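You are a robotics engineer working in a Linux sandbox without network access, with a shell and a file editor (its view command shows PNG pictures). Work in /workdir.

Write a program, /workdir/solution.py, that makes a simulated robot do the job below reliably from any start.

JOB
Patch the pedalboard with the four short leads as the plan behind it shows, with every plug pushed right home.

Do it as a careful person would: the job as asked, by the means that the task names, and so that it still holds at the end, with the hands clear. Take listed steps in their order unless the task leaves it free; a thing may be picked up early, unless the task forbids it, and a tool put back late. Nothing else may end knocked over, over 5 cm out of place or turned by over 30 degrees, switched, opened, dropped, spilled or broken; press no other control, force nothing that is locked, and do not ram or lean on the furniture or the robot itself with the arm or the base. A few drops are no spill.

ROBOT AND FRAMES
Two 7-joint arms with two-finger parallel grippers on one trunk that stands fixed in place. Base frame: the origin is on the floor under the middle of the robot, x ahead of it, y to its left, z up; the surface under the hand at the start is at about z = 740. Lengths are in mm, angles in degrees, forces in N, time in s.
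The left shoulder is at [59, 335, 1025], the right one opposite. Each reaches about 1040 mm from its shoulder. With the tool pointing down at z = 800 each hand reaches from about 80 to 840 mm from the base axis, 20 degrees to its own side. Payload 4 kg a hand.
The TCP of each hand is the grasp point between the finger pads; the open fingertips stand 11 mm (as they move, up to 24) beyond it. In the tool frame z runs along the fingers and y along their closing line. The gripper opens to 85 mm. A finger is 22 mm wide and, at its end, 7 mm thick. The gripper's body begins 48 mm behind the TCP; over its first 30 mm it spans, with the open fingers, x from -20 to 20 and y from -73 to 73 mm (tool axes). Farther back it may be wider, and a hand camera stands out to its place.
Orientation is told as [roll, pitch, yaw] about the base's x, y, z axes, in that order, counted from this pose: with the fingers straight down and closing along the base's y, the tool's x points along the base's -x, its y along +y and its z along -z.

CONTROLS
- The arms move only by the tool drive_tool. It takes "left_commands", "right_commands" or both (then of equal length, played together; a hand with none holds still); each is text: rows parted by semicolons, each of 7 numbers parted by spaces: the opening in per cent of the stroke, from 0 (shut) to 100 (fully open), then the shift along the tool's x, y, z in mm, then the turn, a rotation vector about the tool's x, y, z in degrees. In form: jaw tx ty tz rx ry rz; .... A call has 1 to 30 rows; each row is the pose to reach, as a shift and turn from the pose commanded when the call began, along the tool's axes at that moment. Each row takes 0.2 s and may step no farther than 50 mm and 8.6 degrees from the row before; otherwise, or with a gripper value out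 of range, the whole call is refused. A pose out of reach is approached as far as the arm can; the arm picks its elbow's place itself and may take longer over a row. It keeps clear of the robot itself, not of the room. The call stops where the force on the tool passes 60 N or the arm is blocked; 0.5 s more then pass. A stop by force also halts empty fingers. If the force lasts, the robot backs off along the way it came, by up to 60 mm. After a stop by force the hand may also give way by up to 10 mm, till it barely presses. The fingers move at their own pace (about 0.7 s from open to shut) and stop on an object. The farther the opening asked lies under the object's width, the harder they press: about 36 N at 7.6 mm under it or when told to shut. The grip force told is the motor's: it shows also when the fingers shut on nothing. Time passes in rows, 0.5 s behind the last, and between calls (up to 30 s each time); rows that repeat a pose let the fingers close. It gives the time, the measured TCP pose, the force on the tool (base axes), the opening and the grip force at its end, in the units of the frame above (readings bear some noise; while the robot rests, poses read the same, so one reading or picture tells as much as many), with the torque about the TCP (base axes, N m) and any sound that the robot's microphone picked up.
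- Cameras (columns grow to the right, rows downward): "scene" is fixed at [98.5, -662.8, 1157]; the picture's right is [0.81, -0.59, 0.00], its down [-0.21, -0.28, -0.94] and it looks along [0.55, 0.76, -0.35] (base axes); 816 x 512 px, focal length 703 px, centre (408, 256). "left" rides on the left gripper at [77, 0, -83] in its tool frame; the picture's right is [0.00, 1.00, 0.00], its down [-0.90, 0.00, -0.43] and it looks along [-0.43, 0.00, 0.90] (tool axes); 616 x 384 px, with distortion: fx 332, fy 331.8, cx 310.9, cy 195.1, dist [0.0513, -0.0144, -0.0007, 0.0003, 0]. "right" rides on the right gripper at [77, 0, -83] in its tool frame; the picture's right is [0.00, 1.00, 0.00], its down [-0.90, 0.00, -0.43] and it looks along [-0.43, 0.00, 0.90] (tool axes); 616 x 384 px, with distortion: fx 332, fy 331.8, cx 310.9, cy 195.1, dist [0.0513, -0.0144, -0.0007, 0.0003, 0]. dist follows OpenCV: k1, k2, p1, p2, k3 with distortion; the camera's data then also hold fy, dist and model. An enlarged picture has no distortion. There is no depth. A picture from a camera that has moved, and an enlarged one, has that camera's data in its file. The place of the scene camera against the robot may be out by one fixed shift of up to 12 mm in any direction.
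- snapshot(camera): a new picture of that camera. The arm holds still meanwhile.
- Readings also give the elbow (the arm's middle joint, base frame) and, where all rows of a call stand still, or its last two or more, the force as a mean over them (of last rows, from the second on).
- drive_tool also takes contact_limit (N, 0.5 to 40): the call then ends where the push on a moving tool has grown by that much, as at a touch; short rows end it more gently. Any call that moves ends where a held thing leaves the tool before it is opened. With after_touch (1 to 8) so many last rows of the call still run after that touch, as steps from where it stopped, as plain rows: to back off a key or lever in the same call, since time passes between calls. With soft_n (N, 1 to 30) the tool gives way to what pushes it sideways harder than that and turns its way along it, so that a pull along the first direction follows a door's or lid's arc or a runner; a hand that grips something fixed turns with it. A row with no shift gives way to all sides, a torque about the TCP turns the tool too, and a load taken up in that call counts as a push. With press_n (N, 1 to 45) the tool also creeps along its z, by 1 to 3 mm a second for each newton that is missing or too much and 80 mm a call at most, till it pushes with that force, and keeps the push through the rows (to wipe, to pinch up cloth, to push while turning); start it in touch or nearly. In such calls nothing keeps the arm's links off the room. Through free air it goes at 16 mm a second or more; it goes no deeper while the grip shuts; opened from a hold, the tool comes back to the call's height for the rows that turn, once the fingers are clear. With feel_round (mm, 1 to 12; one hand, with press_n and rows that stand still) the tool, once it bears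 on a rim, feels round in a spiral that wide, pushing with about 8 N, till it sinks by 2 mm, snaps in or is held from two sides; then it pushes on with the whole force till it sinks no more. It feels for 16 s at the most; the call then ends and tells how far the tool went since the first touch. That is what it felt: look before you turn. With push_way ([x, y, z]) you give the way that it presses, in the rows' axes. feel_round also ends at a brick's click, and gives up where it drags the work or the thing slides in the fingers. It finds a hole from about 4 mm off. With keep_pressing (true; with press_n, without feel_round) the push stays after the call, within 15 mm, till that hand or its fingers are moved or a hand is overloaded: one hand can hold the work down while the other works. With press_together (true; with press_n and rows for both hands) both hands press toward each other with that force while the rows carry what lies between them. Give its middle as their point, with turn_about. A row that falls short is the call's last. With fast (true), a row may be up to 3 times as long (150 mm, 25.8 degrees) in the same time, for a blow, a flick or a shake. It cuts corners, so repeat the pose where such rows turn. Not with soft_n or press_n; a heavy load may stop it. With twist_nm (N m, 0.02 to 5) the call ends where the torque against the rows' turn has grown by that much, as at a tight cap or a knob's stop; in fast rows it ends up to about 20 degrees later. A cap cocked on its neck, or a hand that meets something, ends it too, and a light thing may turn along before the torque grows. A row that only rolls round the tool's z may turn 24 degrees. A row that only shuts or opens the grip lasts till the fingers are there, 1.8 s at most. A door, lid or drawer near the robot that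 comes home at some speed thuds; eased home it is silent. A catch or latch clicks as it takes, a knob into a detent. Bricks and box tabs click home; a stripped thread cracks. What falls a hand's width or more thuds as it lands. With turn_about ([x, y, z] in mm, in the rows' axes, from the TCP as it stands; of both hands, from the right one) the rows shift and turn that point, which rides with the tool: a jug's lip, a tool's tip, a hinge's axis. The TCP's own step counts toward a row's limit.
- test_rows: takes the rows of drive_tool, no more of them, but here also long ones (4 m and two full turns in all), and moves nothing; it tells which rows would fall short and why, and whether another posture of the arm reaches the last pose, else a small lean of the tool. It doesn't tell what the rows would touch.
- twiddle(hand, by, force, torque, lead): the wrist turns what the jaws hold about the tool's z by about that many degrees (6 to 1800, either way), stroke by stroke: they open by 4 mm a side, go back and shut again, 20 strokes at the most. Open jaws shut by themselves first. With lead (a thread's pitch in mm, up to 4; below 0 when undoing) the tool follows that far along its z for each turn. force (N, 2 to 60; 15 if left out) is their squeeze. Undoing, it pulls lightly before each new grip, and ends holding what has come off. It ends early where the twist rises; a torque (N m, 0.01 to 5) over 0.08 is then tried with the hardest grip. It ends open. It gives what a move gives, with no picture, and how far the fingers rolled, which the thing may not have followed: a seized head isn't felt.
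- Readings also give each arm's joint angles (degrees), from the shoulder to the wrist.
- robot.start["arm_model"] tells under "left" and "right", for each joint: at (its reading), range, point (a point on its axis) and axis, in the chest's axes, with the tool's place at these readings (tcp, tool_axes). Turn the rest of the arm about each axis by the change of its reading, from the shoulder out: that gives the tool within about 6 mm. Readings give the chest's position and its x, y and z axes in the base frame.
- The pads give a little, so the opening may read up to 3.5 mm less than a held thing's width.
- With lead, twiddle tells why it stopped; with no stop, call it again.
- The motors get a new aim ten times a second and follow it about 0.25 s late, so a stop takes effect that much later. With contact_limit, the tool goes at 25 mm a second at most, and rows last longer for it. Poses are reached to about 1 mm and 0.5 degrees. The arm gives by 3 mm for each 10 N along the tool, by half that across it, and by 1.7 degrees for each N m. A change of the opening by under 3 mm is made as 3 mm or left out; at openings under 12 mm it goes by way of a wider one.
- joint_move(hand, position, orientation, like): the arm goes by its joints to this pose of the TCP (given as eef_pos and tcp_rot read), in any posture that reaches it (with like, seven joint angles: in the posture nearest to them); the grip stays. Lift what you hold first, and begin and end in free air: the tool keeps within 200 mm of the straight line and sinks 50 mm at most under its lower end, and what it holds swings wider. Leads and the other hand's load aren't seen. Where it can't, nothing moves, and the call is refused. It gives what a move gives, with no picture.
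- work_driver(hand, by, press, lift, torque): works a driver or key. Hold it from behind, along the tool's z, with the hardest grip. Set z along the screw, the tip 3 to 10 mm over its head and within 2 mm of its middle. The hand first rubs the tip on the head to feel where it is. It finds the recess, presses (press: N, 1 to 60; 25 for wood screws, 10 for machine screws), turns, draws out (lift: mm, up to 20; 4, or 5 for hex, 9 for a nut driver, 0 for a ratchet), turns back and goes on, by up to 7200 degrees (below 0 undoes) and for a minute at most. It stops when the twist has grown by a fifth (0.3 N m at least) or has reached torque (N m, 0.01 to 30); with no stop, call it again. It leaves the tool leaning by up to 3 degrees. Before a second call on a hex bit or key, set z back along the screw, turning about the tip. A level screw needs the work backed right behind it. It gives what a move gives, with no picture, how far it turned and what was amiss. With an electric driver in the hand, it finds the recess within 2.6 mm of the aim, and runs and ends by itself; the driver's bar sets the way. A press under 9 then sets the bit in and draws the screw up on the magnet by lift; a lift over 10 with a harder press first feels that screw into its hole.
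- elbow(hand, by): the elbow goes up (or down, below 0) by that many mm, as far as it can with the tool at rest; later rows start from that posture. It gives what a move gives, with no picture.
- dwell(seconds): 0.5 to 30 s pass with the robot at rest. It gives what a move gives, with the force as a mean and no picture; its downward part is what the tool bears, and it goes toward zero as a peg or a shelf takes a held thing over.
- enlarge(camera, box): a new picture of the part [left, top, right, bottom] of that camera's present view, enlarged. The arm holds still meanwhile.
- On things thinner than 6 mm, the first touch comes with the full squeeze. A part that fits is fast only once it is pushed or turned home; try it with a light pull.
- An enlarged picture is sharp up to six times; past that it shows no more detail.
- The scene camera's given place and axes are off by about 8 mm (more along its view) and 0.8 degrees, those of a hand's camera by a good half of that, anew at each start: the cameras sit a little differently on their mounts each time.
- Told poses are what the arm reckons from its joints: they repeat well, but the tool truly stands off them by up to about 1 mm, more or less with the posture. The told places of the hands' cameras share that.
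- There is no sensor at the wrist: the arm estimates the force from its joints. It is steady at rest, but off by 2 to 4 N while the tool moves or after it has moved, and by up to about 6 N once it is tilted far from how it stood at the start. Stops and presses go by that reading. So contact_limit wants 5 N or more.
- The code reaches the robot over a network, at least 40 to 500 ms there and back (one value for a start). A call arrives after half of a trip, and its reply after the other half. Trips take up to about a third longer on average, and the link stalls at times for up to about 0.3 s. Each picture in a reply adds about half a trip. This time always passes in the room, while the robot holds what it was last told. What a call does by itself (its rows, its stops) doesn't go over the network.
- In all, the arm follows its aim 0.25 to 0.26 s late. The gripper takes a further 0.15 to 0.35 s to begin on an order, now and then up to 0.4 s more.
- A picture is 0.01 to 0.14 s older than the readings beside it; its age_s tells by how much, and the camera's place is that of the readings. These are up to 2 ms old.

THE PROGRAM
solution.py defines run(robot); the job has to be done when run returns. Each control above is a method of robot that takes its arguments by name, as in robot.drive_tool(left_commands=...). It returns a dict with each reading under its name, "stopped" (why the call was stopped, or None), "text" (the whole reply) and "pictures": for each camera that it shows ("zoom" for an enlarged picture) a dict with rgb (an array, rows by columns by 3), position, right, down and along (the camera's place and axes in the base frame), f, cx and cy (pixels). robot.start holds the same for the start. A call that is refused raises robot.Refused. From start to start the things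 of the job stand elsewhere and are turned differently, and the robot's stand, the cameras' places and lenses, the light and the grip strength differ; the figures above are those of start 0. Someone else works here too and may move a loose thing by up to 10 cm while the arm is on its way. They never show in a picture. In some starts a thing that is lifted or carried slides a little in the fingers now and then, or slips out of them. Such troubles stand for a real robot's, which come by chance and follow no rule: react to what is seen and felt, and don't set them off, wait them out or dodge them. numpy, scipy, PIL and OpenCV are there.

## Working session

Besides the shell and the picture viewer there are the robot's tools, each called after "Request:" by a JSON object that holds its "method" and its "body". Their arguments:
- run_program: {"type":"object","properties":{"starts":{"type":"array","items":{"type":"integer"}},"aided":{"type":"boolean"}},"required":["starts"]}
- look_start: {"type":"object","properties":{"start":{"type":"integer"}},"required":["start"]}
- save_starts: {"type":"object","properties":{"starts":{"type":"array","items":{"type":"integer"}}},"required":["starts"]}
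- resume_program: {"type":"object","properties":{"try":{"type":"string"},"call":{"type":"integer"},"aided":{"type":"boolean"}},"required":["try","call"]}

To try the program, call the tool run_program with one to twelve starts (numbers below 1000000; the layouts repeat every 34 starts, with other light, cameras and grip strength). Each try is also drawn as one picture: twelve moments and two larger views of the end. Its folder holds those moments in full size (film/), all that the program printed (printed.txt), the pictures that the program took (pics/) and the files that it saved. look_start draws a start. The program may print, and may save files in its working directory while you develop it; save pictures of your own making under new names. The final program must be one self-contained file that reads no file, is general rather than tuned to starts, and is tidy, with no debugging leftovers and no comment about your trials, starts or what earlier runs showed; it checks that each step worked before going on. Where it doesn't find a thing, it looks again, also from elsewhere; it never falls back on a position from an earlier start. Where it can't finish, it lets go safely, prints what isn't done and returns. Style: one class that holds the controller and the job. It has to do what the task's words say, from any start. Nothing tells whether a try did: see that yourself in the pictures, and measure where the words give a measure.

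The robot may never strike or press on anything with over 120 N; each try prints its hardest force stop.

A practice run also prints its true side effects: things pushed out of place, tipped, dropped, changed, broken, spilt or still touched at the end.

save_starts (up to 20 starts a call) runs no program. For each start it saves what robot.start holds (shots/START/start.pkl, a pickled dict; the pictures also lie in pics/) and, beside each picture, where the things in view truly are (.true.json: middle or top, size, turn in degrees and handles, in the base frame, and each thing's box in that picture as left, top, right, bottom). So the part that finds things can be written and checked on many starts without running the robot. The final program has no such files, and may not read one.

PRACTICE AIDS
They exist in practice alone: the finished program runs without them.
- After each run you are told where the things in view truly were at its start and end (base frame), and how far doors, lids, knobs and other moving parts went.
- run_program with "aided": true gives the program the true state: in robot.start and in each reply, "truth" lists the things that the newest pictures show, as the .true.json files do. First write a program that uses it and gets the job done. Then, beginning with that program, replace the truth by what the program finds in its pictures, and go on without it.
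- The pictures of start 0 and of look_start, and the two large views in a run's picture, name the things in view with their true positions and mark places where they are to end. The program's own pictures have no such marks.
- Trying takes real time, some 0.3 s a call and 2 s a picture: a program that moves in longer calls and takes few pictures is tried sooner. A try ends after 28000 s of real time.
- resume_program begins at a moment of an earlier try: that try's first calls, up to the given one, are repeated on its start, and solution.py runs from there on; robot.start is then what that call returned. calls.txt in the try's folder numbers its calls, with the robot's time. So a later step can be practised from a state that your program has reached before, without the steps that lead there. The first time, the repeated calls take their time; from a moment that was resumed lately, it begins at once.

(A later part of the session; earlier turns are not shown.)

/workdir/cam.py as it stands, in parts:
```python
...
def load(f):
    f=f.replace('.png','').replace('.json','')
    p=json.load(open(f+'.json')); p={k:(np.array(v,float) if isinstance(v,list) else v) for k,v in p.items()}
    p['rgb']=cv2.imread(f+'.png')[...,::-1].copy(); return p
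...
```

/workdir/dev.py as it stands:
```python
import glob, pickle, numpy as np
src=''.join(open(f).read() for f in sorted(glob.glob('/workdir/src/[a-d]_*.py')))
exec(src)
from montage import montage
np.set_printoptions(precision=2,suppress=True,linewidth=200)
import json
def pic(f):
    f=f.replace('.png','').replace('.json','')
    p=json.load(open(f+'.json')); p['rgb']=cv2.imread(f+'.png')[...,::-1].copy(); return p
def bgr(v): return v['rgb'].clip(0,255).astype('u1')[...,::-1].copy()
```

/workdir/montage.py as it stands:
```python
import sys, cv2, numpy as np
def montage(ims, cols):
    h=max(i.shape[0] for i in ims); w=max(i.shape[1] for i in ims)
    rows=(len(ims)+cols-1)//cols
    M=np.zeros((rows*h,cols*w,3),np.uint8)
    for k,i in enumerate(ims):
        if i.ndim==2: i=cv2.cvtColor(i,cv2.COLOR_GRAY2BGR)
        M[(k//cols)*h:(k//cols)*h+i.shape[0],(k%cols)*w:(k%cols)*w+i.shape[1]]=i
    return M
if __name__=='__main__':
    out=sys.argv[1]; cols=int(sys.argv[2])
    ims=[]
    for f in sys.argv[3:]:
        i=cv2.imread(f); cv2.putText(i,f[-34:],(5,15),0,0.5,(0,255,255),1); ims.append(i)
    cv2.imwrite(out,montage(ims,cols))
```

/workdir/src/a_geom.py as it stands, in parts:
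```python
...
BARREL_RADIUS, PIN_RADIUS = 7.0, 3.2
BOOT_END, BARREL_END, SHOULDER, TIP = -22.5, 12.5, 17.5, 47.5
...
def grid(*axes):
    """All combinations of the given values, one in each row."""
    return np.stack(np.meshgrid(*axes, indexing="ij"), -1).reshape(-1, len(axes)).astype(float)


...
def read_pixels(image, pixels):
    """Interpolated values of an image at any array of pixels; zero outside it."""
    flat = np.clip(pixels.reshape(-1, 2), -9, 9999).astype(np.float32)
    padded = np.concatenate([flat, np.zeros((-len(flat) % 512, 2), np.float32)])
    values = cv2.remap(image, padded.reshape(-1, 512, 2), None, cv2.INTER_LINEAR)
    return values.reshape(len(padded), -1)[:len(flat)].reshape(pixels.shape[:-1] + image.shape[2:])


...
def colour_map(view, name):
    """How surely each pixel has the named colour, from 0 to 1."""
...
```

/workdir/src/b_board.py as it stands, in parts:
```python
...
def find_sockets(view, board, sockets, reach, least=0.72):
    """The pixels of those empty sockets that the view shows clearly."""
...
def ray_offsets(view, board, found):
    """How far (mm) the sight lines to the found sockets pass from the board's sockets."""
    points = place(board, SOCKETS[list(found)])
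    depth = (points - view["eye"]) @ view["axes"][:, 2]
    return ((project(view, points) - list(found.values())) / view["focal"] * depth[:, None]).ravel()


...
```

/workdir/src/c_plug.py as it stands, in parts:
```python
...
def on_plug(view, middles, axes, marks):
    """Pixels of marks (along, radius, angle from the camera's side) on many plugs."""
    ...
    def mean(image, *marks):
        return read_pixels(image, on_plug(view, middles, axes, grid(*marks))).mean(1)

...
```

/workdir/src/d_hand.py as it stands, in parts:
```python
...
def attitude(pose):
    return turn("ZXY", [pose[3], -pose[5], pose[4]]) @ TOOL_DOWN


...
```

View /workdir/v/b.png

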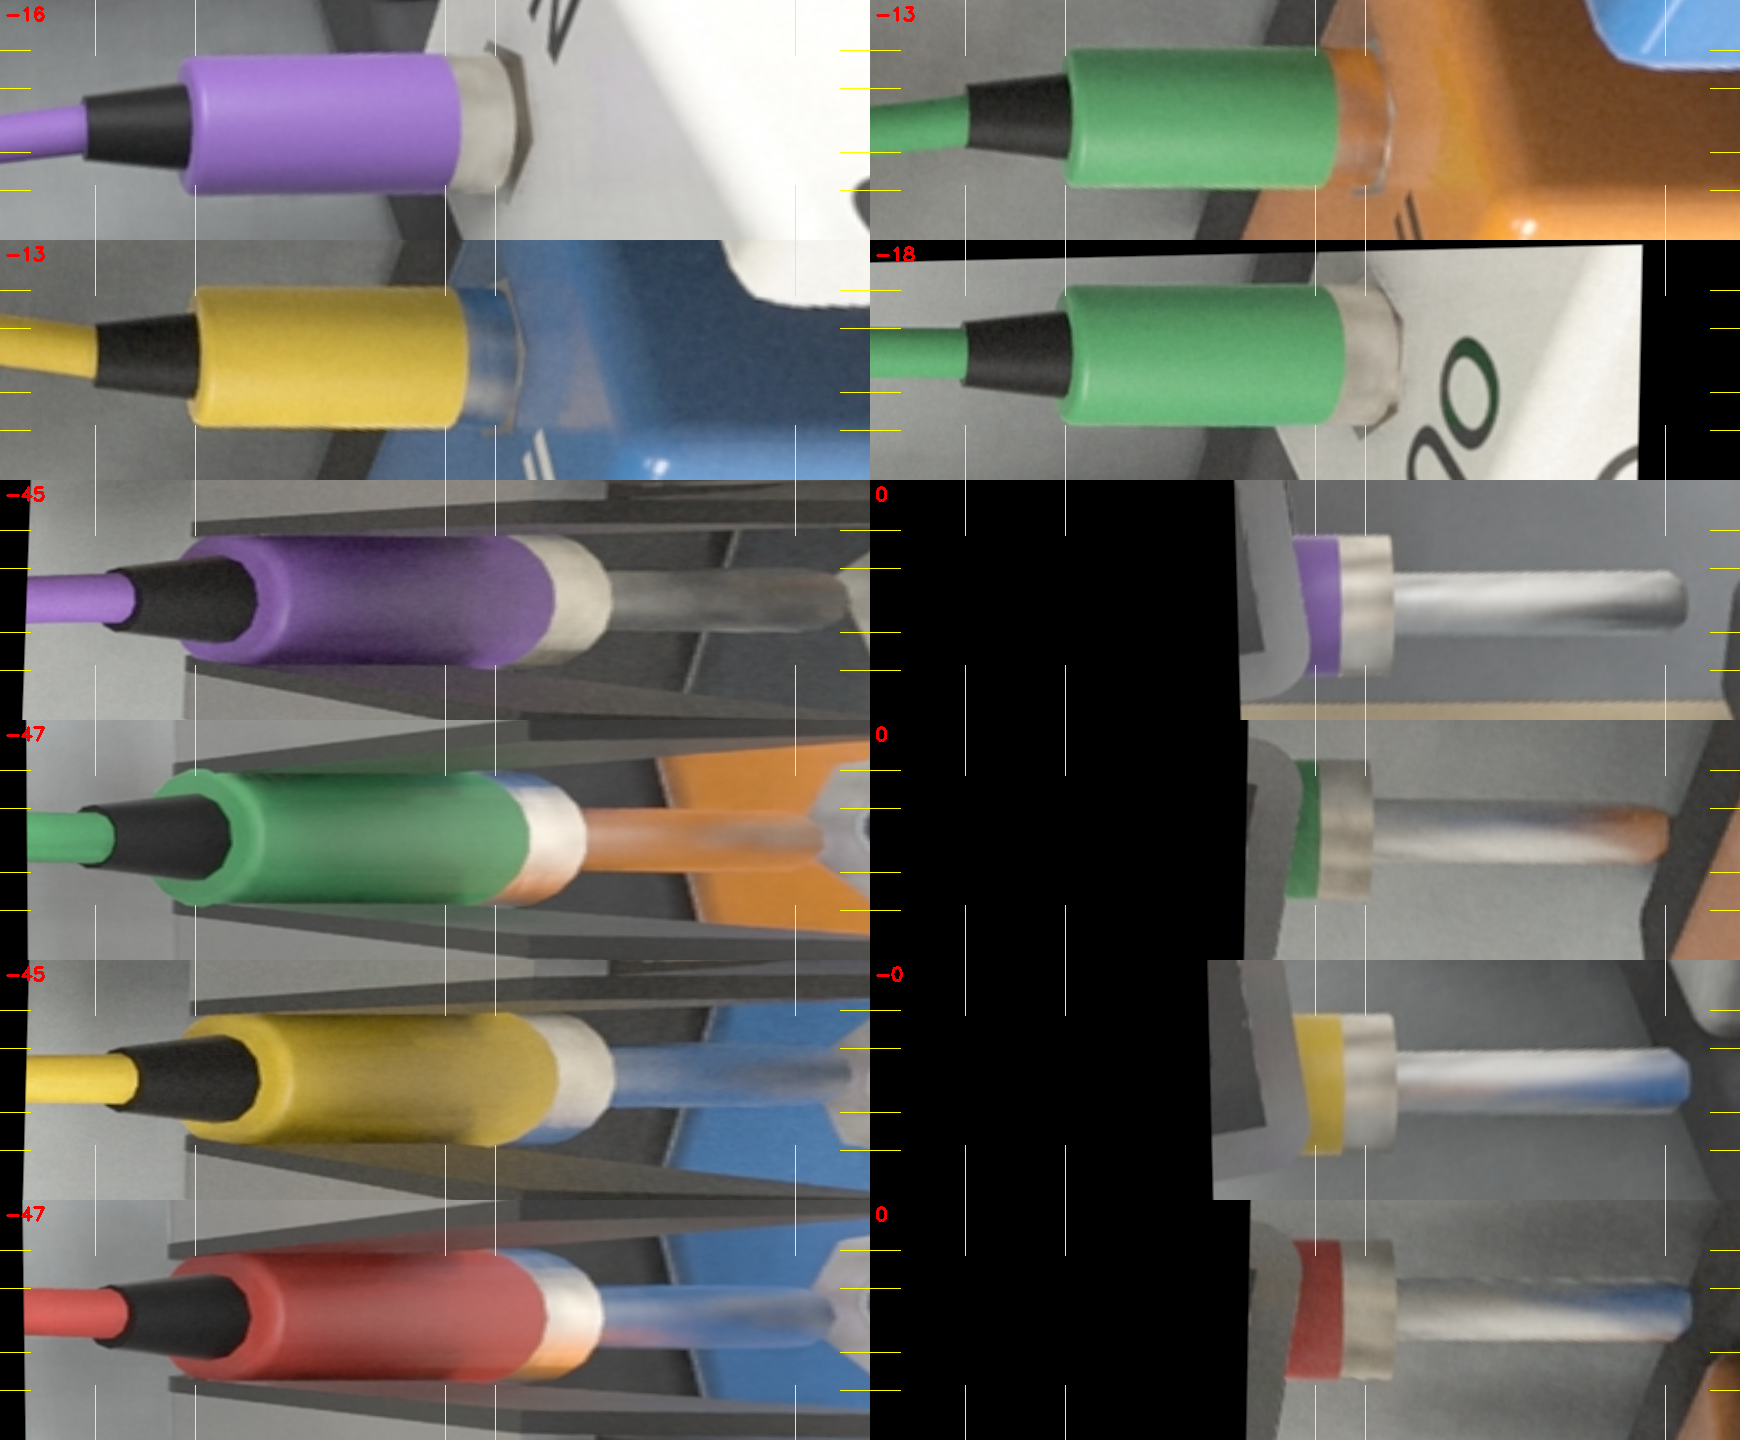

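```bash
cd /workdir && cat >> src/c_plug.py <<'EOF'


def outline_score(view, middles, axes, reach):
    """How strongly the picture changes across the outlines of plugs at these places."""
    sides, round_it = [-90, 90], np.linspace(-60, 60, 7)
    lengthwise = np.concatenate([grid(np.linspace(26, 45, 9), [PIN_RADIUS], sides),
                                 grid([-10, -5, 0, 5, 11, 13.5, 15, 16.5], [BARREL_RADIUS], sides),
                                 grid([-21], [3.2], sides), grid([-18], [3.55], sides), grid([-15], [3.9], sides)])
    rings = np.concatenate([grid([BARREL_END, SHOULDER], [BARREL_RADIUS], round_it),
                            grid([-BARREL_END], [4.2], round_it), grid([BOOT_END], [2.5], round_it),
                            grid([TIP], [1.8], round_it[::2])])
    marks = np.concatenate([lengthwise, rings])
    across = np.concatenate([lengthwise * 0 + [0, reach, 0], rings * 0 + [1.3 * reach, 0, 0]])
    if "root" not in view["maps"]:
        view["maps"]["root"] = np.sqrt(cv2.GaussianBlur(view["rgb"], (0, 0), 1.0).clip(0))
    inner, outer = (read_pixels(view["maps"]["root"], on_plug(view, middles, axes, marks + way * across))
                    for way in (-1, 1))
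    contrast = np.linalg.norm(inner - outer, axis=-1)
    return (contrast / (contrast + 2)).mean(1)


def barrel_score(view, colour, middles, axes):
    """How well the barrel's colour begins and ends where it should on such plugs."""
    def tint(*marks):
        return read_pixels(colour_map(view, colour), on_plug(view, middles, axes, grid(*marks))).mean(1)

    return (tint([-11, -6, 0, 6, 11], [BARREL_RADIUS], [-40, 0, 40])
            - tint([14, 16], [BARREL_RADIUS], [-40, 0, 40]) / 2 - tint([-15, -20], [3.5], [0]) / 2)


def held_axis(holds):
    """A plug's axis in the tool's frame. A hold is its middle there, its tilt and its skew."""
    tilt, skew = np.radians(holds[..., 3]), np.radians(holds[..., 4])
    return np.stack([-np.cos(tilt) * np.cos(skew), np.sin(skew), np.sin(tilt) * np.cos(skew)], -1)


def fit_held_plug(views, colour, origin, axes):
    """Score and hold of the plug in a hand; the first view is that hand's own."""
    def score(holds, reach):
        middles, ways = origin + holds[:, :3] @ axes.T, held_axis(holds) @ axes.T
        outlines = np.mean([outline_score(view, middles, ways, reach) for view in views], 0)
        return outlines + 0.2 * barrel_score(views[0], colour, middles, ways)

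    holds = grid(np.arange(-20, 21, 1.5), [0], np.arange(7, 27, 1.5), np.arange(-30, 51, 3), [0])
    fits = []
    for hold in holds[np.argsort(-score(holds, 1.3))[:8]]:
        for step, reach in ((0.8, 1.0), (0.5, 0.7), (0.3, 0.5), (0.2, 0.5)):
            near = hold + step * grid(*[[-1, 0, 1]] * 3, [-2.5, 0, 2.5], [-1.5, 0, 1.5])
            scores = score(near, reach)
            hold = near[scores.argmax()]
        fits.append((scores.max(), hold))
    return max(fits, key=lambda fit: fit[0])
EOF
cat > t7.py <<'EOF'
from dev import *
import sys,time
E=[]
for r in sys.argv[1:]:
    for d in pickle.load(open(f'runs/{r}/data.pkl','rb')):
        if d['tag']!='align': continue
        vs=[dict(v,rgb=v['rgb'].astype('f'),maps={}) for v in d['views']]
        p=d['pose']; R=attitude(p); t=time.time()
        sc,h=fit_held_plug(vs,d['colour'],p[:3],R)
        a=R@held_axis(h); c=p[:3]+R@h[:3]+12.5*a
        T=min([x for x in d['truth'] if x['name']==d['colour']+' jack plug'],key=lambda x:np.linalg.norm(c-x['centre']))
        sc1,h1=fit_held_plug(vs[:1],d['colour'],p[:3],R)
        f=[find_sockets(v,d['board'],[d['socket']],10,0.6) for v in vs]
        print(d['socket'],d['colour'][0],'%.2f'%sc,h,'err',c-T['centre'],'%.1f'%(np.degrees(np.arccos(a[2]))-T['tilt']),'own',h1-h,[ray_offsets(v,d['board'],x) if x else None for v,x in zip(vs,f)],'%.1f'%(time.time()-t))
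EOF
python3 t7.py 010_start0 010_start3 | cut -c1-200
```

```text
0 p 0.68 [-2.   -0.3  19.1   9.25  0.  ] err [ 0.45 -0.5   0.52] -2.0 own [-1.3  -0.2   1.5  -0.75  0.45] [array([ 0.04, -0.1 ]), None] 1.0
0 p 0.68 [-2.3   0.2  18.3   9.75  0.  ] err [-0.37  0.16  1.38] 0.0 own [-3.4  -0.4   4.4  -3.25  0.3 ] [array([-0.02, -0.65]), None] 0.9
2 p 0.68 [ 7.4  -0.1  14.6   9.   -0.45] err [-1.1   0.83  0.67] -1.0 own [-1.1   0.    1.1  -0.75 -0.3 ] [array([ 0.85, -0.3 ]), array([0.29, 0.72])] 0.9
2 p 0.70 [ 7.   0.1 15.5  9.  -0.6] err [-0.45 -0.1  -0.56] -0.7 own [-0.3   0.    0.3   0.    0.15] [array([ 0.3 , -0.56]), array([-0.1 ,  0.12])] 0.9
6 g 0.68 [-0.2  -0.4  18.8   9.75 -0.6 ] err [ 0.1  -0.26 -0.02] -0.2 own [-3.4  0.   4.2 -3.   0. ] [array([ 1.16, -0.6 ]), array([0.71, 0.08])] 0.9
6 g 0.67 [-0.3   0.3  18.8  10.   -0.45] err [-0.59 -0.36 -0.03] 0.0 own [-1.7   0.    2.2  -1.75 -0.  ] [array([-0.38, -0.35]), array([-0.33,  0.13])] 0.9
3 g 0.69 [-1.2   0.5  18.4   8.75  0.45] err [ 0.65 -0.5   0.32] -2.1 own [-5.8  -0.5   7.4  -5.75  0.15] [array([0.7 , 0.24]), array([0.01, 0.62])] 0.9
3 g 0.69 [-1.3   0.   18.1   8.25  0.  ] err [ 0.3  -0.19  0.84] -3.7 own [-4.8  -0.6   6.2  -4.75  0.  ] [array([ 0.22, -0.34]), array([-0.09,  0.03])] 0.9
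4 y 0.71 [-2.1  0.3 18.3 10.   0.3] err [-0.4   0.3   1.44] 0.1 own [-1.6  0.   1.9 -1.   0. ] [array([ 0.15, -0.84]), array([-0.59, -0.4 ])] 0.9
4 y 0.71 [-2.4   0.3  18.3  10.25  0.3 ] err [-0.8  -0.3   0.53] 0.3 own [-4.2  -0.3   5.3  -4.75  0.3 ] [array([ 0.26, -0.38]), array([-0.56,  0.31])] 0.9
7 y 0.71 [-0.6  -0.3  20.3   9.5  -0.15] err [-0.61 -0.52  0.14] -0.3 own [-1.5   0.1   1.8  -0.75 -0.3 ] [array([ 0.38, -0.25]), array([0.38, 0.11])] 0.9
7 y 0.70 [-0.7   0.   20.6   9.5  -0.15] err [-0.46  0.   -0.05] -0.6 own [-1.4  0.   1.5 -1.  -0. ] [array([-0.16, -0.22]), array([0.17, 0.11])] 0.9
5 r 0.68 [-2.2 -0.1 18.5 10.  -0.3] err [-0.64 -0.25  0.26] -0.1 own [-1.5  0.   1.7 -1.5  0. ] [array([ 1.09, -1.2 ]), array([ 0.89, -0.25])] 0.9
5 r 0.69 [-2.2   0.4  19.5   9.25 -0.45] err [-0.58 -0.23  0.41] -0.5 own [-1.1   0.    1.3  -0.75  0.  ] [array([-0.72,  0.05]), array([0.19, 0.2 ])] 0.9
1 r 0.67 [-2.   0.  18.5 10.   0. ] err [ 0.04 -0.33  0.6 ] 0.3 own [-1.8  -0.3   2.3  -1.    0.45] [array([ 0.33, -0.01]), array([-0.55,  0.86])] 0.9
1 r 0.68 [-1.7  -0.3  18.5  10.25  0.45] err [-0.   -0.19  0.65] 0.2 own [-3.9  0.   4.9 -4.   0. ] [array([ 0.48, -0.27]), array([-0.3,  0.1])] 0.9
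0 p 0.70 [-1.9   0.6  19.2   9.75  0.45] err [ 0.16 -0.12 -0.45] -0.2 own [-1.6   0.1   2.   -0.75 -0.3 ] [array([-0.07,  0.23]), None] 1.0
0 p 0.69 [-2.    0.7  19.5  10.    0.15] err [ 0.73  0.44 -0.25] -0.1 own [-2.3 -0.2  3.  -1.5  0.3] [array([-0.27, -0.16]), None] 0.9
2 p 0.68 [-2.2  -0.1  19.9   9.75  0.15] err [ 0.43  0.34 -0.14] -0.3 own [-1.5  -0.1   1.8  -0.75 -0.6 ] [array([ 0.84, -0.23]), array([0.35, 0.17])] 0.9
2 p 0.68 [-3.    0.1  20.4   9.75  0.3 ] err [ 0.8   0.34 -0.45] -0.1 own [-1.3   0.    1.6  -0.75  0.  ] [array([0.46, 0.05]), array([ 0.07, -0.02])] 0.9
3 g 0.69 [-2.7   1.   18.9   7.25  0.45] err [-0.13  1.02  0.25] -5.7 own [-4.2  -0.3   5.   -3.25  0.3 ] [array([0.21, 0.19]), array([0.05, 0.18])] 0.9
3 g 0.69 [-2.2   0.1  18.7   7.    0.45] err [0.32 0.05 0.36] -5.6 own [-3.  -0.1  3.7 -2.   0.3] [array([ 0.17, -0.02]), array([ 0.08, -0.04])] 0.9
4 y 0.71 [-0.5   0.5  19.5   9.5   0.45] err [0.36 0.79 0.32] -1.6 own [-4.5  -0.1   5.7  -4.5   0.15] [array([0.03, 0.13]), array([4.63, 0.83])] 1.0
4 y 0.71 [-0.3  0.4 20.   9.5  0.3] err [ 0.66  0.87 -0.05] -0.4 own [-1.3 -0.1  1.8 -1.   0.3] [array([-0.29, -0.09]), None] 1.0
7 y 0.70 [-1.7   0.6  21.2   8.75 -0.3 ] err [0.34 0.21 0.5 ] -0.9 own [-1.8   0.    1.9  -0.75 -0.15] [array([ 0.54, -0.32]), array([0.4 , 0.12])] 1.0
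7 y 0.71 [-2.    0.2  21.1   9.25 -0.3 ] err [0.43 0.89 0.43] -1.8 own [-1.3   0.1   1.6  -1.   -0.15] [array([-0.21,  0.07]), array([-0.17,  0.1 ])] 1.0
5 r 0.71 [-3.3   0.5  21.5   9.25  0.15] err [ 0.92  0.05 -0.28] -0.6 own [-1.   0.   1.3 -0.5  0. ] [array([ 0.07, -0.24]), array([-0.05, -0.09])] 1.0
5 r 0.71 [-3.4   0.7  21.1   9.    0.15] err [ 1.08  0.93 -0.12] -0.8 own [-0.4  0.   0.4  0.  -0. ] [array([ 0.1, -0.1]), array([-0.01,  0.07])] 1.0
1 r 0.68 [-2.    0.8  21.2  10.25 -0.3 ] err [1.09 0.55 0.37] -0.1 own [-1.3   0.    1.5  -1.25  0.  ] [array([0.25, 0.13]), None] 1.0
1 r 0.69 [-2.2  0.1 21.5  9.5  0.3] err [ 0.33  0.02 -0.06] -0.5 own [-1.   0.   1.2 -0.5  0. ] [array([-0.16,  0.11]), None] 0.9
```

```bash
cd /workdir && ls && cat build.sh exp.sh && wc -l src/* && cat src/a_geom.py src/b_board.py
```

```text
__pycache__
base.py
build.sh
cam.py
dev.py
exp.sh
montage.py
pics
runs
shots
solution.py
src
start0
t1.py
t2.py
t3.py
t4.py
t5.py
t6.py
t7.py
top.py
v
x1.py
#!/bin/bash
cd /workdir
if [ "$1" = final ]; then cat src/[a-y]_*.py > solution.py; else cat src/[a-z]_*.py > solution.py; fi
python3 -m py_compile solution.py && wc -l solution.py
#!/bin/bash
# builds solution.py with an experiment file appended
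cd /workdir; cat src/[a-z]_*.py "$1" > solution.py; python3 -m py_compile solution.py
  139 src/a_geom.py
   97 src/b_board.py
  112 src/c_plug.py
   47 src/d_hand.py
  373 src/e_job.py
   54 src/z_dev.py
  822 total
"""Patch a pedalboard with four short leads, as the plan behind it shows."""

import cv2
import numpy as np
from scipy.optimize import least_squares, minimize
from scipy.spatial.transform import Rotation

UP = np.array([0.0, 0.0, 1.0])
TOOL_DOWN = np.diag([-1.0, 1.0, -1.0])
SIDE = {"left": 1, "right": -1}
OTHER = {"left": "right", "right": "left"}

# The robot. OUTLINE: back from the shut fingertips, half the thickness, half the width.
TABLE_GUESS = 740.0
SHOULDER_PLACE, WRIST, LONGEST_STRETCH = np.array([59.0, 335.0, 1025.0]), 309.5, 705.0
POSTURE = [-11, 28, -48, 82, 22, 80, 143]
YAW_MIDDLE, YAW_RANGE = 85.0, 110.0
STROKE, FINGERTIP = 85.0, 24.5
OUTLINE = np.array([[0, 11, 7], [37, 11, 14], [45, 19, 27], [51, 20, 32], [65, 20, 38], [94, 25, 52]])
CAMERA_PLACE, CAMERA_SIZE, CAMERA_FOCAL = np.array([77.0, 0.0, -83.0]), np.array([616, 384]), 332.0
CAMERA_AXES = np.array([[0, 1, 0], [-0.902, 0, -0.431], [-0.431, 0, 0.902]]).T

# The board's frame lies midway between the sockets: x into the pedals, y left, z up.
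SOCKET_HEIGHT = 40.0
PEDAL_Y = (171.0, 57.0, -57.0, -171.0)
PEDAL_HALF_WIDTH, PEDAL_DEPTH, PEDAL_FOOT, PEDAL_TOP = 47.0, 120.0, -20.0, 25.0
PLATE_HALF_WIDTH = 235.0
SOCKETS = np.array([[0.0, y + dy, 0.0] for y in PEDAL_Y for dy in (24, -24)])
HOLE_RADIUS, NUT_RADIUS = 3.7, 6.8

# A plug's frame lies in the middle of its barrel, with x toward the tip.
BARREL_RADIUS, PIN_RADIUS = 7.0, 3.2
BOOT_END, BARREL_END, SHOULDER, TIP = -22.5, 12.5, 17.5, 47.5
CABLE_LENGTH = 348.0
PLUG_SCORE = 0.55
LEADS = ("red", "yellow", "green", "purple")

# Poses before the board: x, y, height over the table, yaw, pitch, lean.
MEASURING_POSES = ((-90, 150, 230, 0, 0, 0), (-70, 150, 130, 0, -25, 0), (-60, 130, 115, -15, -15, 35),
                   (-70, 160, 115, 45, -20, 0), (-90, 200, 110, 90, -10, 0))
SURVEY_POSE = (-270, 135, 320)
LAID_DISTANCES, LAID_HALF_SPAN = (190, 240, 288, 336), 192.0
CLEAR_HEIGHT, HOVER, GRIP_PITCH, HOLD_FORCE = 125.0, 85.0, -10.0, 42.0

# Hue (degrees) and least chroma in the plane of log(R/G) and log(B/G).
COLOURS = {"red": (-5, 0.55), "yellow": (-80, 0.58), "green": (-145, 0.4),
           "purple": (62, 0.38), "orange": (-66, 0.8), "blue": (144, 0.5)}


def turn(axes, angles):
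    return Rotation.from_euler(axes, angles, degrees=True).as_matrix()


def unit(vector):
    return vector / np.linalg.norm(vector, axis=-1, keepdims=True)


def grid(*axes):
    """All combinations of the given values, one in each row."""
    return np.stack(np.meshgrid(*axes, indexing="ij"), -1).reshape(-1, len(axes)).astype(float)


def place(poses, points):
    """Points of a level frame in the base frame, for poses (x, y, z, yaw)."""
    poses = np.asarray(poses, float)[..., None, :]
    points = np.atleast_2d(points)
    cos, sin = np.cos(np.radians(poses[..., 3])), np.sin(np.radians(poses[..., 3]))
    x, y, z = points[..., 0], points[..., 1], points[..., 2]
    return poses[..., :3] + np.stack([cos * x - sin * y, sin * x + cos * y, z + 0 * cos], -1)


def within(pose, points):
    """Base-frame points in the level frame (x, y, z, yaw)."""
    return (np.asarray(points, float) - pose[:3]) @ turn("z", pose[3])


# ---------------------------------------------------------------- pictures

def make_view(picture, hand):
    """A picture as an ideal pinhole view, with its camera as the robot tells it."""
    focal = np.array([picture["f"], picture.get("fy", picture["f"])], float)
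    centre = np.array([picture["cx"], picture["cy"]], float) - 0.5
    rgb = np.ascontiguousarray(picture["rgb"])
    if picture.get("dist") is not None:
        matrix = np.array([[focal[0], 0, centre[0]], [0, focal[1], centre[1]], [0, 0, 1]])
        maps = cv2.initUndistortRectifyMap(matrix, np.array(picture["dist"], float), None, matrix,
                                           rgb.shape[1::-1], cv2.CV_32FC1)
        rgb = cv2.remap(rgb, *maps, cv2.INTER_CUBIC, borderMode=cv2.BORDER_REPLICATE)
    axes = np.array([picture["right"], picture["down"], picture["along"]], float).T
    return {"rgb": rgb.astype(np.float32), "focal": focal, "centre": centre, "hand": hand,
            "eye": np.array(picture["position"], float), "axes": axes, "maps": {}}


def remount(view, mount):
    """The view with its camera shifted (mm) and turned (degrees) in its own axes."""
    twist = Rotation.from_rotvec(mount[3:], degrees=True).as_matrix()
    return dict(view, eye=view["eye"] + view["axes"] @ mount[:3], axes=view["axes"] @ twist)


def project(view, points):
    local = (points - view["eye"]) @ view["axes"]
    return local[..., :2] / np.maximum(local[..., 2:], 1e-3) * view["focal"] + view["centre"]


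def in_picture(view, points, border=0):
    pixels = project(view, points)
    size = np.array(view["rgb"].shape[1::-1])
    return ((pixels >= border) & (pixels <= size - 1 - border)).all(-1)


def read_pixels(image, pixels):
    """Interpolated values of an image at any array of pixels; zero outside it."""
    flat = np.clip(pixels.reshape(-1, 2), -9, 9999).astype(np.float32)
    padded = np.concatenate([flat, np.zeros((-len(flat) % 512, 2), np.float32)])
    values = cv2.remap(image, padded.reshape(-1, 512, 2), None, cv2.INTER_LINEAR)
    return values.reshape(len(padded), -1)[:len(flat)].reshape(pixels.shape[:-1] + image.shape[2:])


def sample(view, image, points):
    return read_pixels(image, project(view, points))


def colour_map(view, name):
    """How surely each pixel has the named colour, from 0 to 1."""
    if name not in view["maps"]:
        log = np.log(cv2.GaussianBlur(view["rgb"], (0, 0), 0.7) + 8)
        a, b = log[..., 0] - log[..., 1], log[..., 2] - log[..., 1]
        hue, least = COLOURS[name]
        off = np.abs((np.degrees(np.arctan2(b, a)) - hue + 180) % 360 - 180)
        strong = np.clip((np.hypot(a, b) - least) / 0.3 + 0.5, 0, 1)
        view["maps"][name] = (strong * np.clip((32 - off) / 12, 0, 1)).astype(np.float32)
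    return view["maps"][name]


def brightness(view):
    if "light" not in view["maps"]:
        view["maps"]["light"] = np.log(cv2.GaussianBlur(view["rgb"].mean(2), (0, 0), 0.7) + 8)
    return view["maps"]["light"]


# ---------------------------------------------------------------- the board

def socket_response(view, board, socket, reach):
    """How much the face looks like a dark hole in a ring, round where a socket should be."""
    step = 0.25
    ring = np.arange(-NUT_RADIUS, NUT_RADIUS + step, step)
    ring -= ring.mean()
    radius = np.hypot(*np.meshgrid(ring, ring))
    mask = (radius <= NUT_RADIUS).astype(np.float32)
    template = np.clip((radius - HOLE_RADIUS) / 1.2 + 0.5, 0, 1).astype(np.float32)
    shifts = np.arange(-reach, reach + step / 2, step)
    span = np.arange(len(shifts) + len(ring) - 1) * step
    span -= span.mean()
    points = place(board, SOCKETS[socket] + grid([0], span, span))
    patch = sample(view, np.sqrt(view["rgb"].max(2)), points).reshape(len(span), -1)
    match = cv2.matchTemplate(patch, template, cv2.TM_CCOEFF_NORMED, mask=mask)
    return np.clip(np.nan_to_num(match), -1, 1), shifts


def find_sockets(view, board, sockets, reach, least=0.72):
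    """The pixels of those empty sockets that the view shows clearly."""
    sockets = [s for s in sockets if in_picture(view, place(board, SOCKETS[s]), 4)[0]]
    found = {}
    if not sockets:
        return found
    responses, shifts = zip(*(socket_response(view, board, s, reach) for s in sockets))
    shifts = shifts[0]
    total = sum(cv2.dilate(np.maximum(r, 0), np.ones((9, 9))) ** 3 for r in responses)
    i, j = np.unravel_index(total.argmax(), total.shape)
    near = np.hypot(*np.meshgrid(shifts - shifts[i], shifts - shifts[j], indexing="ij")) < 4
    for socket, response in zip(sockets, responses):
        best = response[near].max()
        if best > least:
            weight = np.where(near, np.maximum(response - best + 0.06, 0), 0)
            offset = np.array([0, weight.sum(1) @ shifts, weight.sum(0) @ shifts]) / weight.sum()
            found[socket] = project(view, place(board, SOCKETS[socket] + offset))[0]
    return found


def pedal_score(views, poses, margin):
    """How well the blue and the orange pedal fill their outlines, for many board poses."""
    half, front, top = PEDAL_HALF_WIDTH, PEDAL_FOOT, PEDAL_TOP
    across, deep = np.linspace(-half + margin, half - margin, 5), np.linspace(8, 110, 5)
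    inside = np.concatenate([grid([0], across, [front + margin, top - margin]),
                             grid(deep, [margin - half, half - margin], [top])])
    outside = np.concatenate([grid([-margin], across, [front - margin]),
                              grid([PEDAL_DEPTH + 2 * margin], across, [top]),
                              grid(deep, [-half - margin, half + margin], [top])])
    score = np.zeros(len(poses))
    for view in views:
        for colour, y in (("blue", PEDAL_Y[2]), ("orange", PEDAL_Y[3])):
            image = colour_map(view, colour)
            score += sample(view, image, place(poses, inside + [0, y, 0])).mean(1)
            score -= sample(view, image, place(poses, outside + [0, y, 0])).mean(1)
    return score


def find_board(views, height):
    """The board's rough pose from its coloured pedals, or None."""
    poses = grid(np.arange(450, 900, 12), np.arange(-330, 330, 12), [height], np.arange(-16, 17, 8))
    for step in (8, 4, 2):
        best = poses[pedal_score(views, poses, step + 2).argmax()]
        shifts = np.arange(-4, 5) * step / 2
        poses = best + grid(shifts, shifts, [0], shifts / 3)
    score = pedal_score(views, poses, 3)
    return poses[score > score.max() - 0.03].mean(0) if score.max() > 0.7 else None


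def ray_offsets(view, board, found):
    """How far (mm) the sight lines to the found sockets pass from the board's sockets."""
    points = place(board, SOCKETS[list(found)])
    depth = (points - view["eye"]) @ view["axes"][:, 2]
    return ((project(view, points) - list(found.values())) / view["focal"] * depth[:, None]).ravel()


def calibrate(sights, board):
    """The board's pose and both cameras' true seats, from sockets seen from many sides."""
    def residuals(guess):
        mounts = dict(zip(SIDE, guess[4:].reshape(2, 6)))
        offsets = [ray_offsets(remount(view, mounts[view["hand"]]), guess[:4], found) / 0.4
                   for view, found in sights]
        return np.concatenate(offsets + [guess[4:] / np.tile([4, 4, 4, 0.5, 0.5, 0.5], 2)])

    fit = least_squares(residuals, np.append(board, np.zeros(12)), loss="soft_l1")
    return fit.x[:4], dict(zip(SIDE, fit.x[4:].reshape(2, 6))), 0.4 * np.median(np.abs(fit.fun))


def follow_board(sights, board):
    """The board's pose, slid and turned on the table to fit the sockets seen."""
    def residuals(change):
        moved = board + np.insert(change, 2, 0)
        offsets = [ray_offsets(view, moved, found) / 0.6 for view, found in sights]
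        return np.concatenate(offsets + [change / [8, 8, 0.7]])

    return board + np.insert(least_squares(residuals, np.zeros(3), loss="soft_l1").x, 2, 0)
```

```bash
cd /workdir && cat src/c_plug.py src/d_hand.py
```

```text
# ---------------------------------------------------------------- plugs

def on_plug(view, middles, axes, marks):
    """Pixels of marks (along, radius, angle from the camera's side) on many plugs."""
    middles, axes = np.atleast_2d(middles)[:, None], np.atleast_2d(axes)[:, None]
    beside = unit(np.cross(axes, view["eye"] - middles))
    facing = np.cross(beside, axes)
    along, radius, angle = marks[:, :1], marks[:, 1:2], np.radians(marks[:, 2:])
    return project(view, middles + along * axes + radius * (np.cos(angle) * facing + np.sin(angle) * beside))


def heading_axis(heading):
    heading = np.radians(heading)
    return np.stack([np.cos(heading), np.sin(heading), 0 * heading], -1)


def plug_score(view, colour, middles, axes):
    """How well plugs at these places match the picture: about 1 at best."""
    def mean(image, *marks):
        return read_pixels(image, on_plug(view, middles, axes, grid(*marks))).mean(1)

    tint, light = colour_map(view, colour), brightness(view)
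    along, round_it = np.linspace(-11, 11, 6), [-45, 0, 45]
    barrel = mean(tint, along, [BARREL_RADIUS], [-55, -25, 25, 55])
    flanks = mean(tint, along, [BARREL_RADIUS + 2], [-90, 90])
    flanks += mean(tint, np.linspace(-10, 40, 8), [14, 20], [-90, 90])
    ends = (mean(tint, [14.5, 16.5], [BARREL_RADIUS], round_it) + mean(tint, [-17, -19], [4], round_it)) / 2
    cable = mean(tint, [-27, -31], [0], [0]) - mean(tint, [27, 35], [0], [0])
    boot = mean(light, [15, 16], [BARREL_RADIUS], round_it) - mean(light, [-17, -19], [4], round_it)
    return 0.7 * (barrel - flanks - 0.6 * ends) + 0.15 * cable + 0.15 * np.clip(boot, -1, 1)


def fit_lying_plug(view, colour, middle):
    """Score and pose (x, y, z, heading) of the plug that lies about there."""
    poses = np.append(middle, 0) + grid([-4, 0, 4], [-4, 0, 4], [0], np.arange(-180, 180, 12))
    for step in (1.6, 0.6, 0.25):
        score = plug_score(view, colour, poses[:, :3], heading_axis(poses[:, 3]))
        shifts = np.arange(-3, 4) * step
        poses = poses[score.argmax()] + grid(shifts, shifts, [0], shifts * 3)
    score = plug_score(view, colour, poses[:, :3], heading_axis(poses[:, 3]))
    return score.max(), poses[score > score.max() - 0.01].mean(0)


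def find_plugs(view, colour, table):
    """Scores and poses of all that looks like a plug of this colour on the table."""
    step = 1.5
    xs, ys = np.arange(150, 900, step), np.arange(-600, 600, step)
    points = grid(xs, ys, [table + BARREL_RADIUS]).reshape(len(xs), len(ys), 3)
    tint = (sample(view, colour_map(view, colour), points) > 0.5).astype(np.uint8)
    depth = cv2.distanceTransform(tint, cv2.DIST_L2, 5) * step
    count, labels, stats, middles = cv2.connectedComponentsWithStats((depth > 4.5).astype(np.uint8))
    found = []
    for label in range(1, count):
        if 30 < stats[label, cv2.CC_STAT_AREA] * step ** 2 < 700:
            column, row = middles[label].round().astype(int)
            score, pose = fit_lying_plug(view, colour, points[row, column])
            if score > PLUG_SCORE and in_picture(view, place(pose, [[-20, 0, 0], [18, 0, 0]])).all():
                found.append((score, pose))
    return found


def outline_score(view, middles, axes, reach):
    """How strongly the picture changes across the outlines of plugs at these places."""
    sides, round_it = [-90, 90], np.linspace(-60, 60, 7)
    lengthwise = np.concatenate([grid(np.linspace(26, 45, 9), [PIN_RADIUS], sides),
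                                 grid([-10, -5, 0, 5, 11, 13.5, 15, 16.5], [BARREL_RADIUS], sides),
                                 grid([-21], [3.2], sides), grid([-18], [3.55], sides), grid([-15], [3.9], sides)])
    rings = np.concatenate([grid([BARREL_END, SHOULDER], [BARREL_RADIUS], round_it),
                            grid([-BARREL_END], [4.2], round_it), grid([BOOT_END], [2.5], round_it),
                            grid([TIP], [1.8], round_it[::2])])
    marks = np.concatenate([lengthwise, rings])
    across = np.concatenate([lengthwise * 0 + [0, reach, 0], rings * 0 + [1.3 * reach, 0, 0]])
    if "root" not in view["maps"]:
        view["maps"]["root"] = np.sqrt(cv2.GaussianBlur(view["rgb"], (0, 0), 1.0).clip(0))
    inner, outer = (read_pixels(view["maps"]["root"], on_plug(view, middles, axes, marks + way * across))
                    for way in (-1, 1))
    contrast = np.linalg.norm(inner - outer, axis=-1)
    return (contrast / (contrast + 2)).mean(1)


def barrel_score(view, colour, middles, axes):
    """How well the barrel's colour begins and ends where it should on such plugs."""
    def tint(*marks):
        return read_pixels(colour_map(view, colour), on_plug(view, middles, axes, grid(*marks))).mean(1)

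    return (tint([-11, -6, 0, 6, 11], [BARREL_RADIUS], [-40, 0, 40])
            - tint([14, 16], [BARREL_RADIUS], [-40, 0, 40]) / 2 - tint([-15, -20], [3.5], [0]) / 2)


def held_axis(holds):
    """A plug's axis in the tool's frame. A hold is its middle there, its tilt and its skew."""
    tilt, skew = np.radians(holds[..., 3]), np.radians(holds[..., 4])
    return np.stack([-np.cos(tilt) * np.cos(skew), np.sin(skew), np.sin(tilt) * np.cos(skew)], -1)


def fit_held_plug(views, colour, origin, axes):
    """Score and hold of the plug in a hand; the first view is that hand's own."""
    def score(holds, reach):
        middles, ways = origin + holds[:, :3] @ axes.T, held_axis(holds) @ axes.T
        outlines = np.mean([outline_score(view, middles, ways, reach) for view in views], 0)
        return outlines + 0.2 * barrel_score(views[0], colour, middles, ways)

    holds = grid(np.arange(-20, 21, 1.5), [0], np.arange(7, 27, 1.5), np.arange(-30, 51, 3), [0])
    fits = []
    for hold in holds[np.argsort(-score(holds, 1.3))[:8]]:
        for step, reach in ((0.8, 1.0), (0.5, 0.7), (0.3, 0.5), (0.2, 0.5)):
            near = hold + step * grid(*[[-1, 0, 1]] * 3, [-2.5, 0, 2.5], [-1.5, 0, 1.5])
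            scores = score(near, reach)
            hold = near[scores.argmax()]
        fits.append((scores.max(), hold))
    return max(fits, key=lambda fit: fit[0])

# ---------------------------------------------------------------- hands
# A hand's pose is (x, y, z, yaw, pitch, lean): it leans to the left of the way it heads.

def attitude(pose):
    return turn("ZXY", [pose[3], -pose[5], pose[4]]) @ TOOL_DOWN


def own_yaw(hand, yaw):
    """The same heading, as near as can be to the middle of that wrist's range."""
    middle = YAW_MIDDLE * SIDE[hand]
    return (yaw - middle + 180) % 360 - 180 + middle


def hand_pose(point, in_tool, angles):
    """The pose that brings a point of the tool to a point of the room."""
    pose = np.concatenate([point, angles])
    pose[:3] -= attitude(pose) @ in_tool
    return pose


def raised(pose, height):
    return pose + [0, 0, height, 0, 0, 0]


def stretch(hand, pose):
    """The distance from the shoulder to the wrist."""
    wrist = pose[:3] - WRIST * attitude(pose)[:, 2]
    return np.linalg.norm(wrist - SHOULDER_PLACE * [1, SIDE[hand], 1])


def room_from_board(board, pose, opening):
    """The gap between the gripper and the pedalboard."""
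    outline = np.array([np.interp(np.arange(0, 95, 3), OUTLINE[:, 0], column) for column in OUTLINE.T]).T
    corners = [[x * thick, y * (wide + opening / 2), FINGERTIP - back]
               for back, thick, wide in outline for x in (-1, 0, 1) for y in (-1, 0, 1)]
    points = within(board, pose[:3] + corners @ attitude(pose).T)
    gaps = [np.max([-points[:, 0], np.abs(points[:, 1]) - half, points[:, 2] - top], 0).min()
            for half, top in ((PEDAL_Y[0] + PEDAL_HALF_WIDTH, PEDAL_TOP), (PLATE_HALF_WIDTH, PEDAL_FOOT))]
    return min(gaps)


def lowest_corner(angles, opening):
    """How far the fingertips' lowest corner lies under the tool centre point."""
    axes = attitude(np.append([0, 0, 0], angles))
    return np.abs(axes[2]) @ [OUTLINE[0, 1], OUTLINE[0, 2] + opening / 2, FINGERTIP]
```

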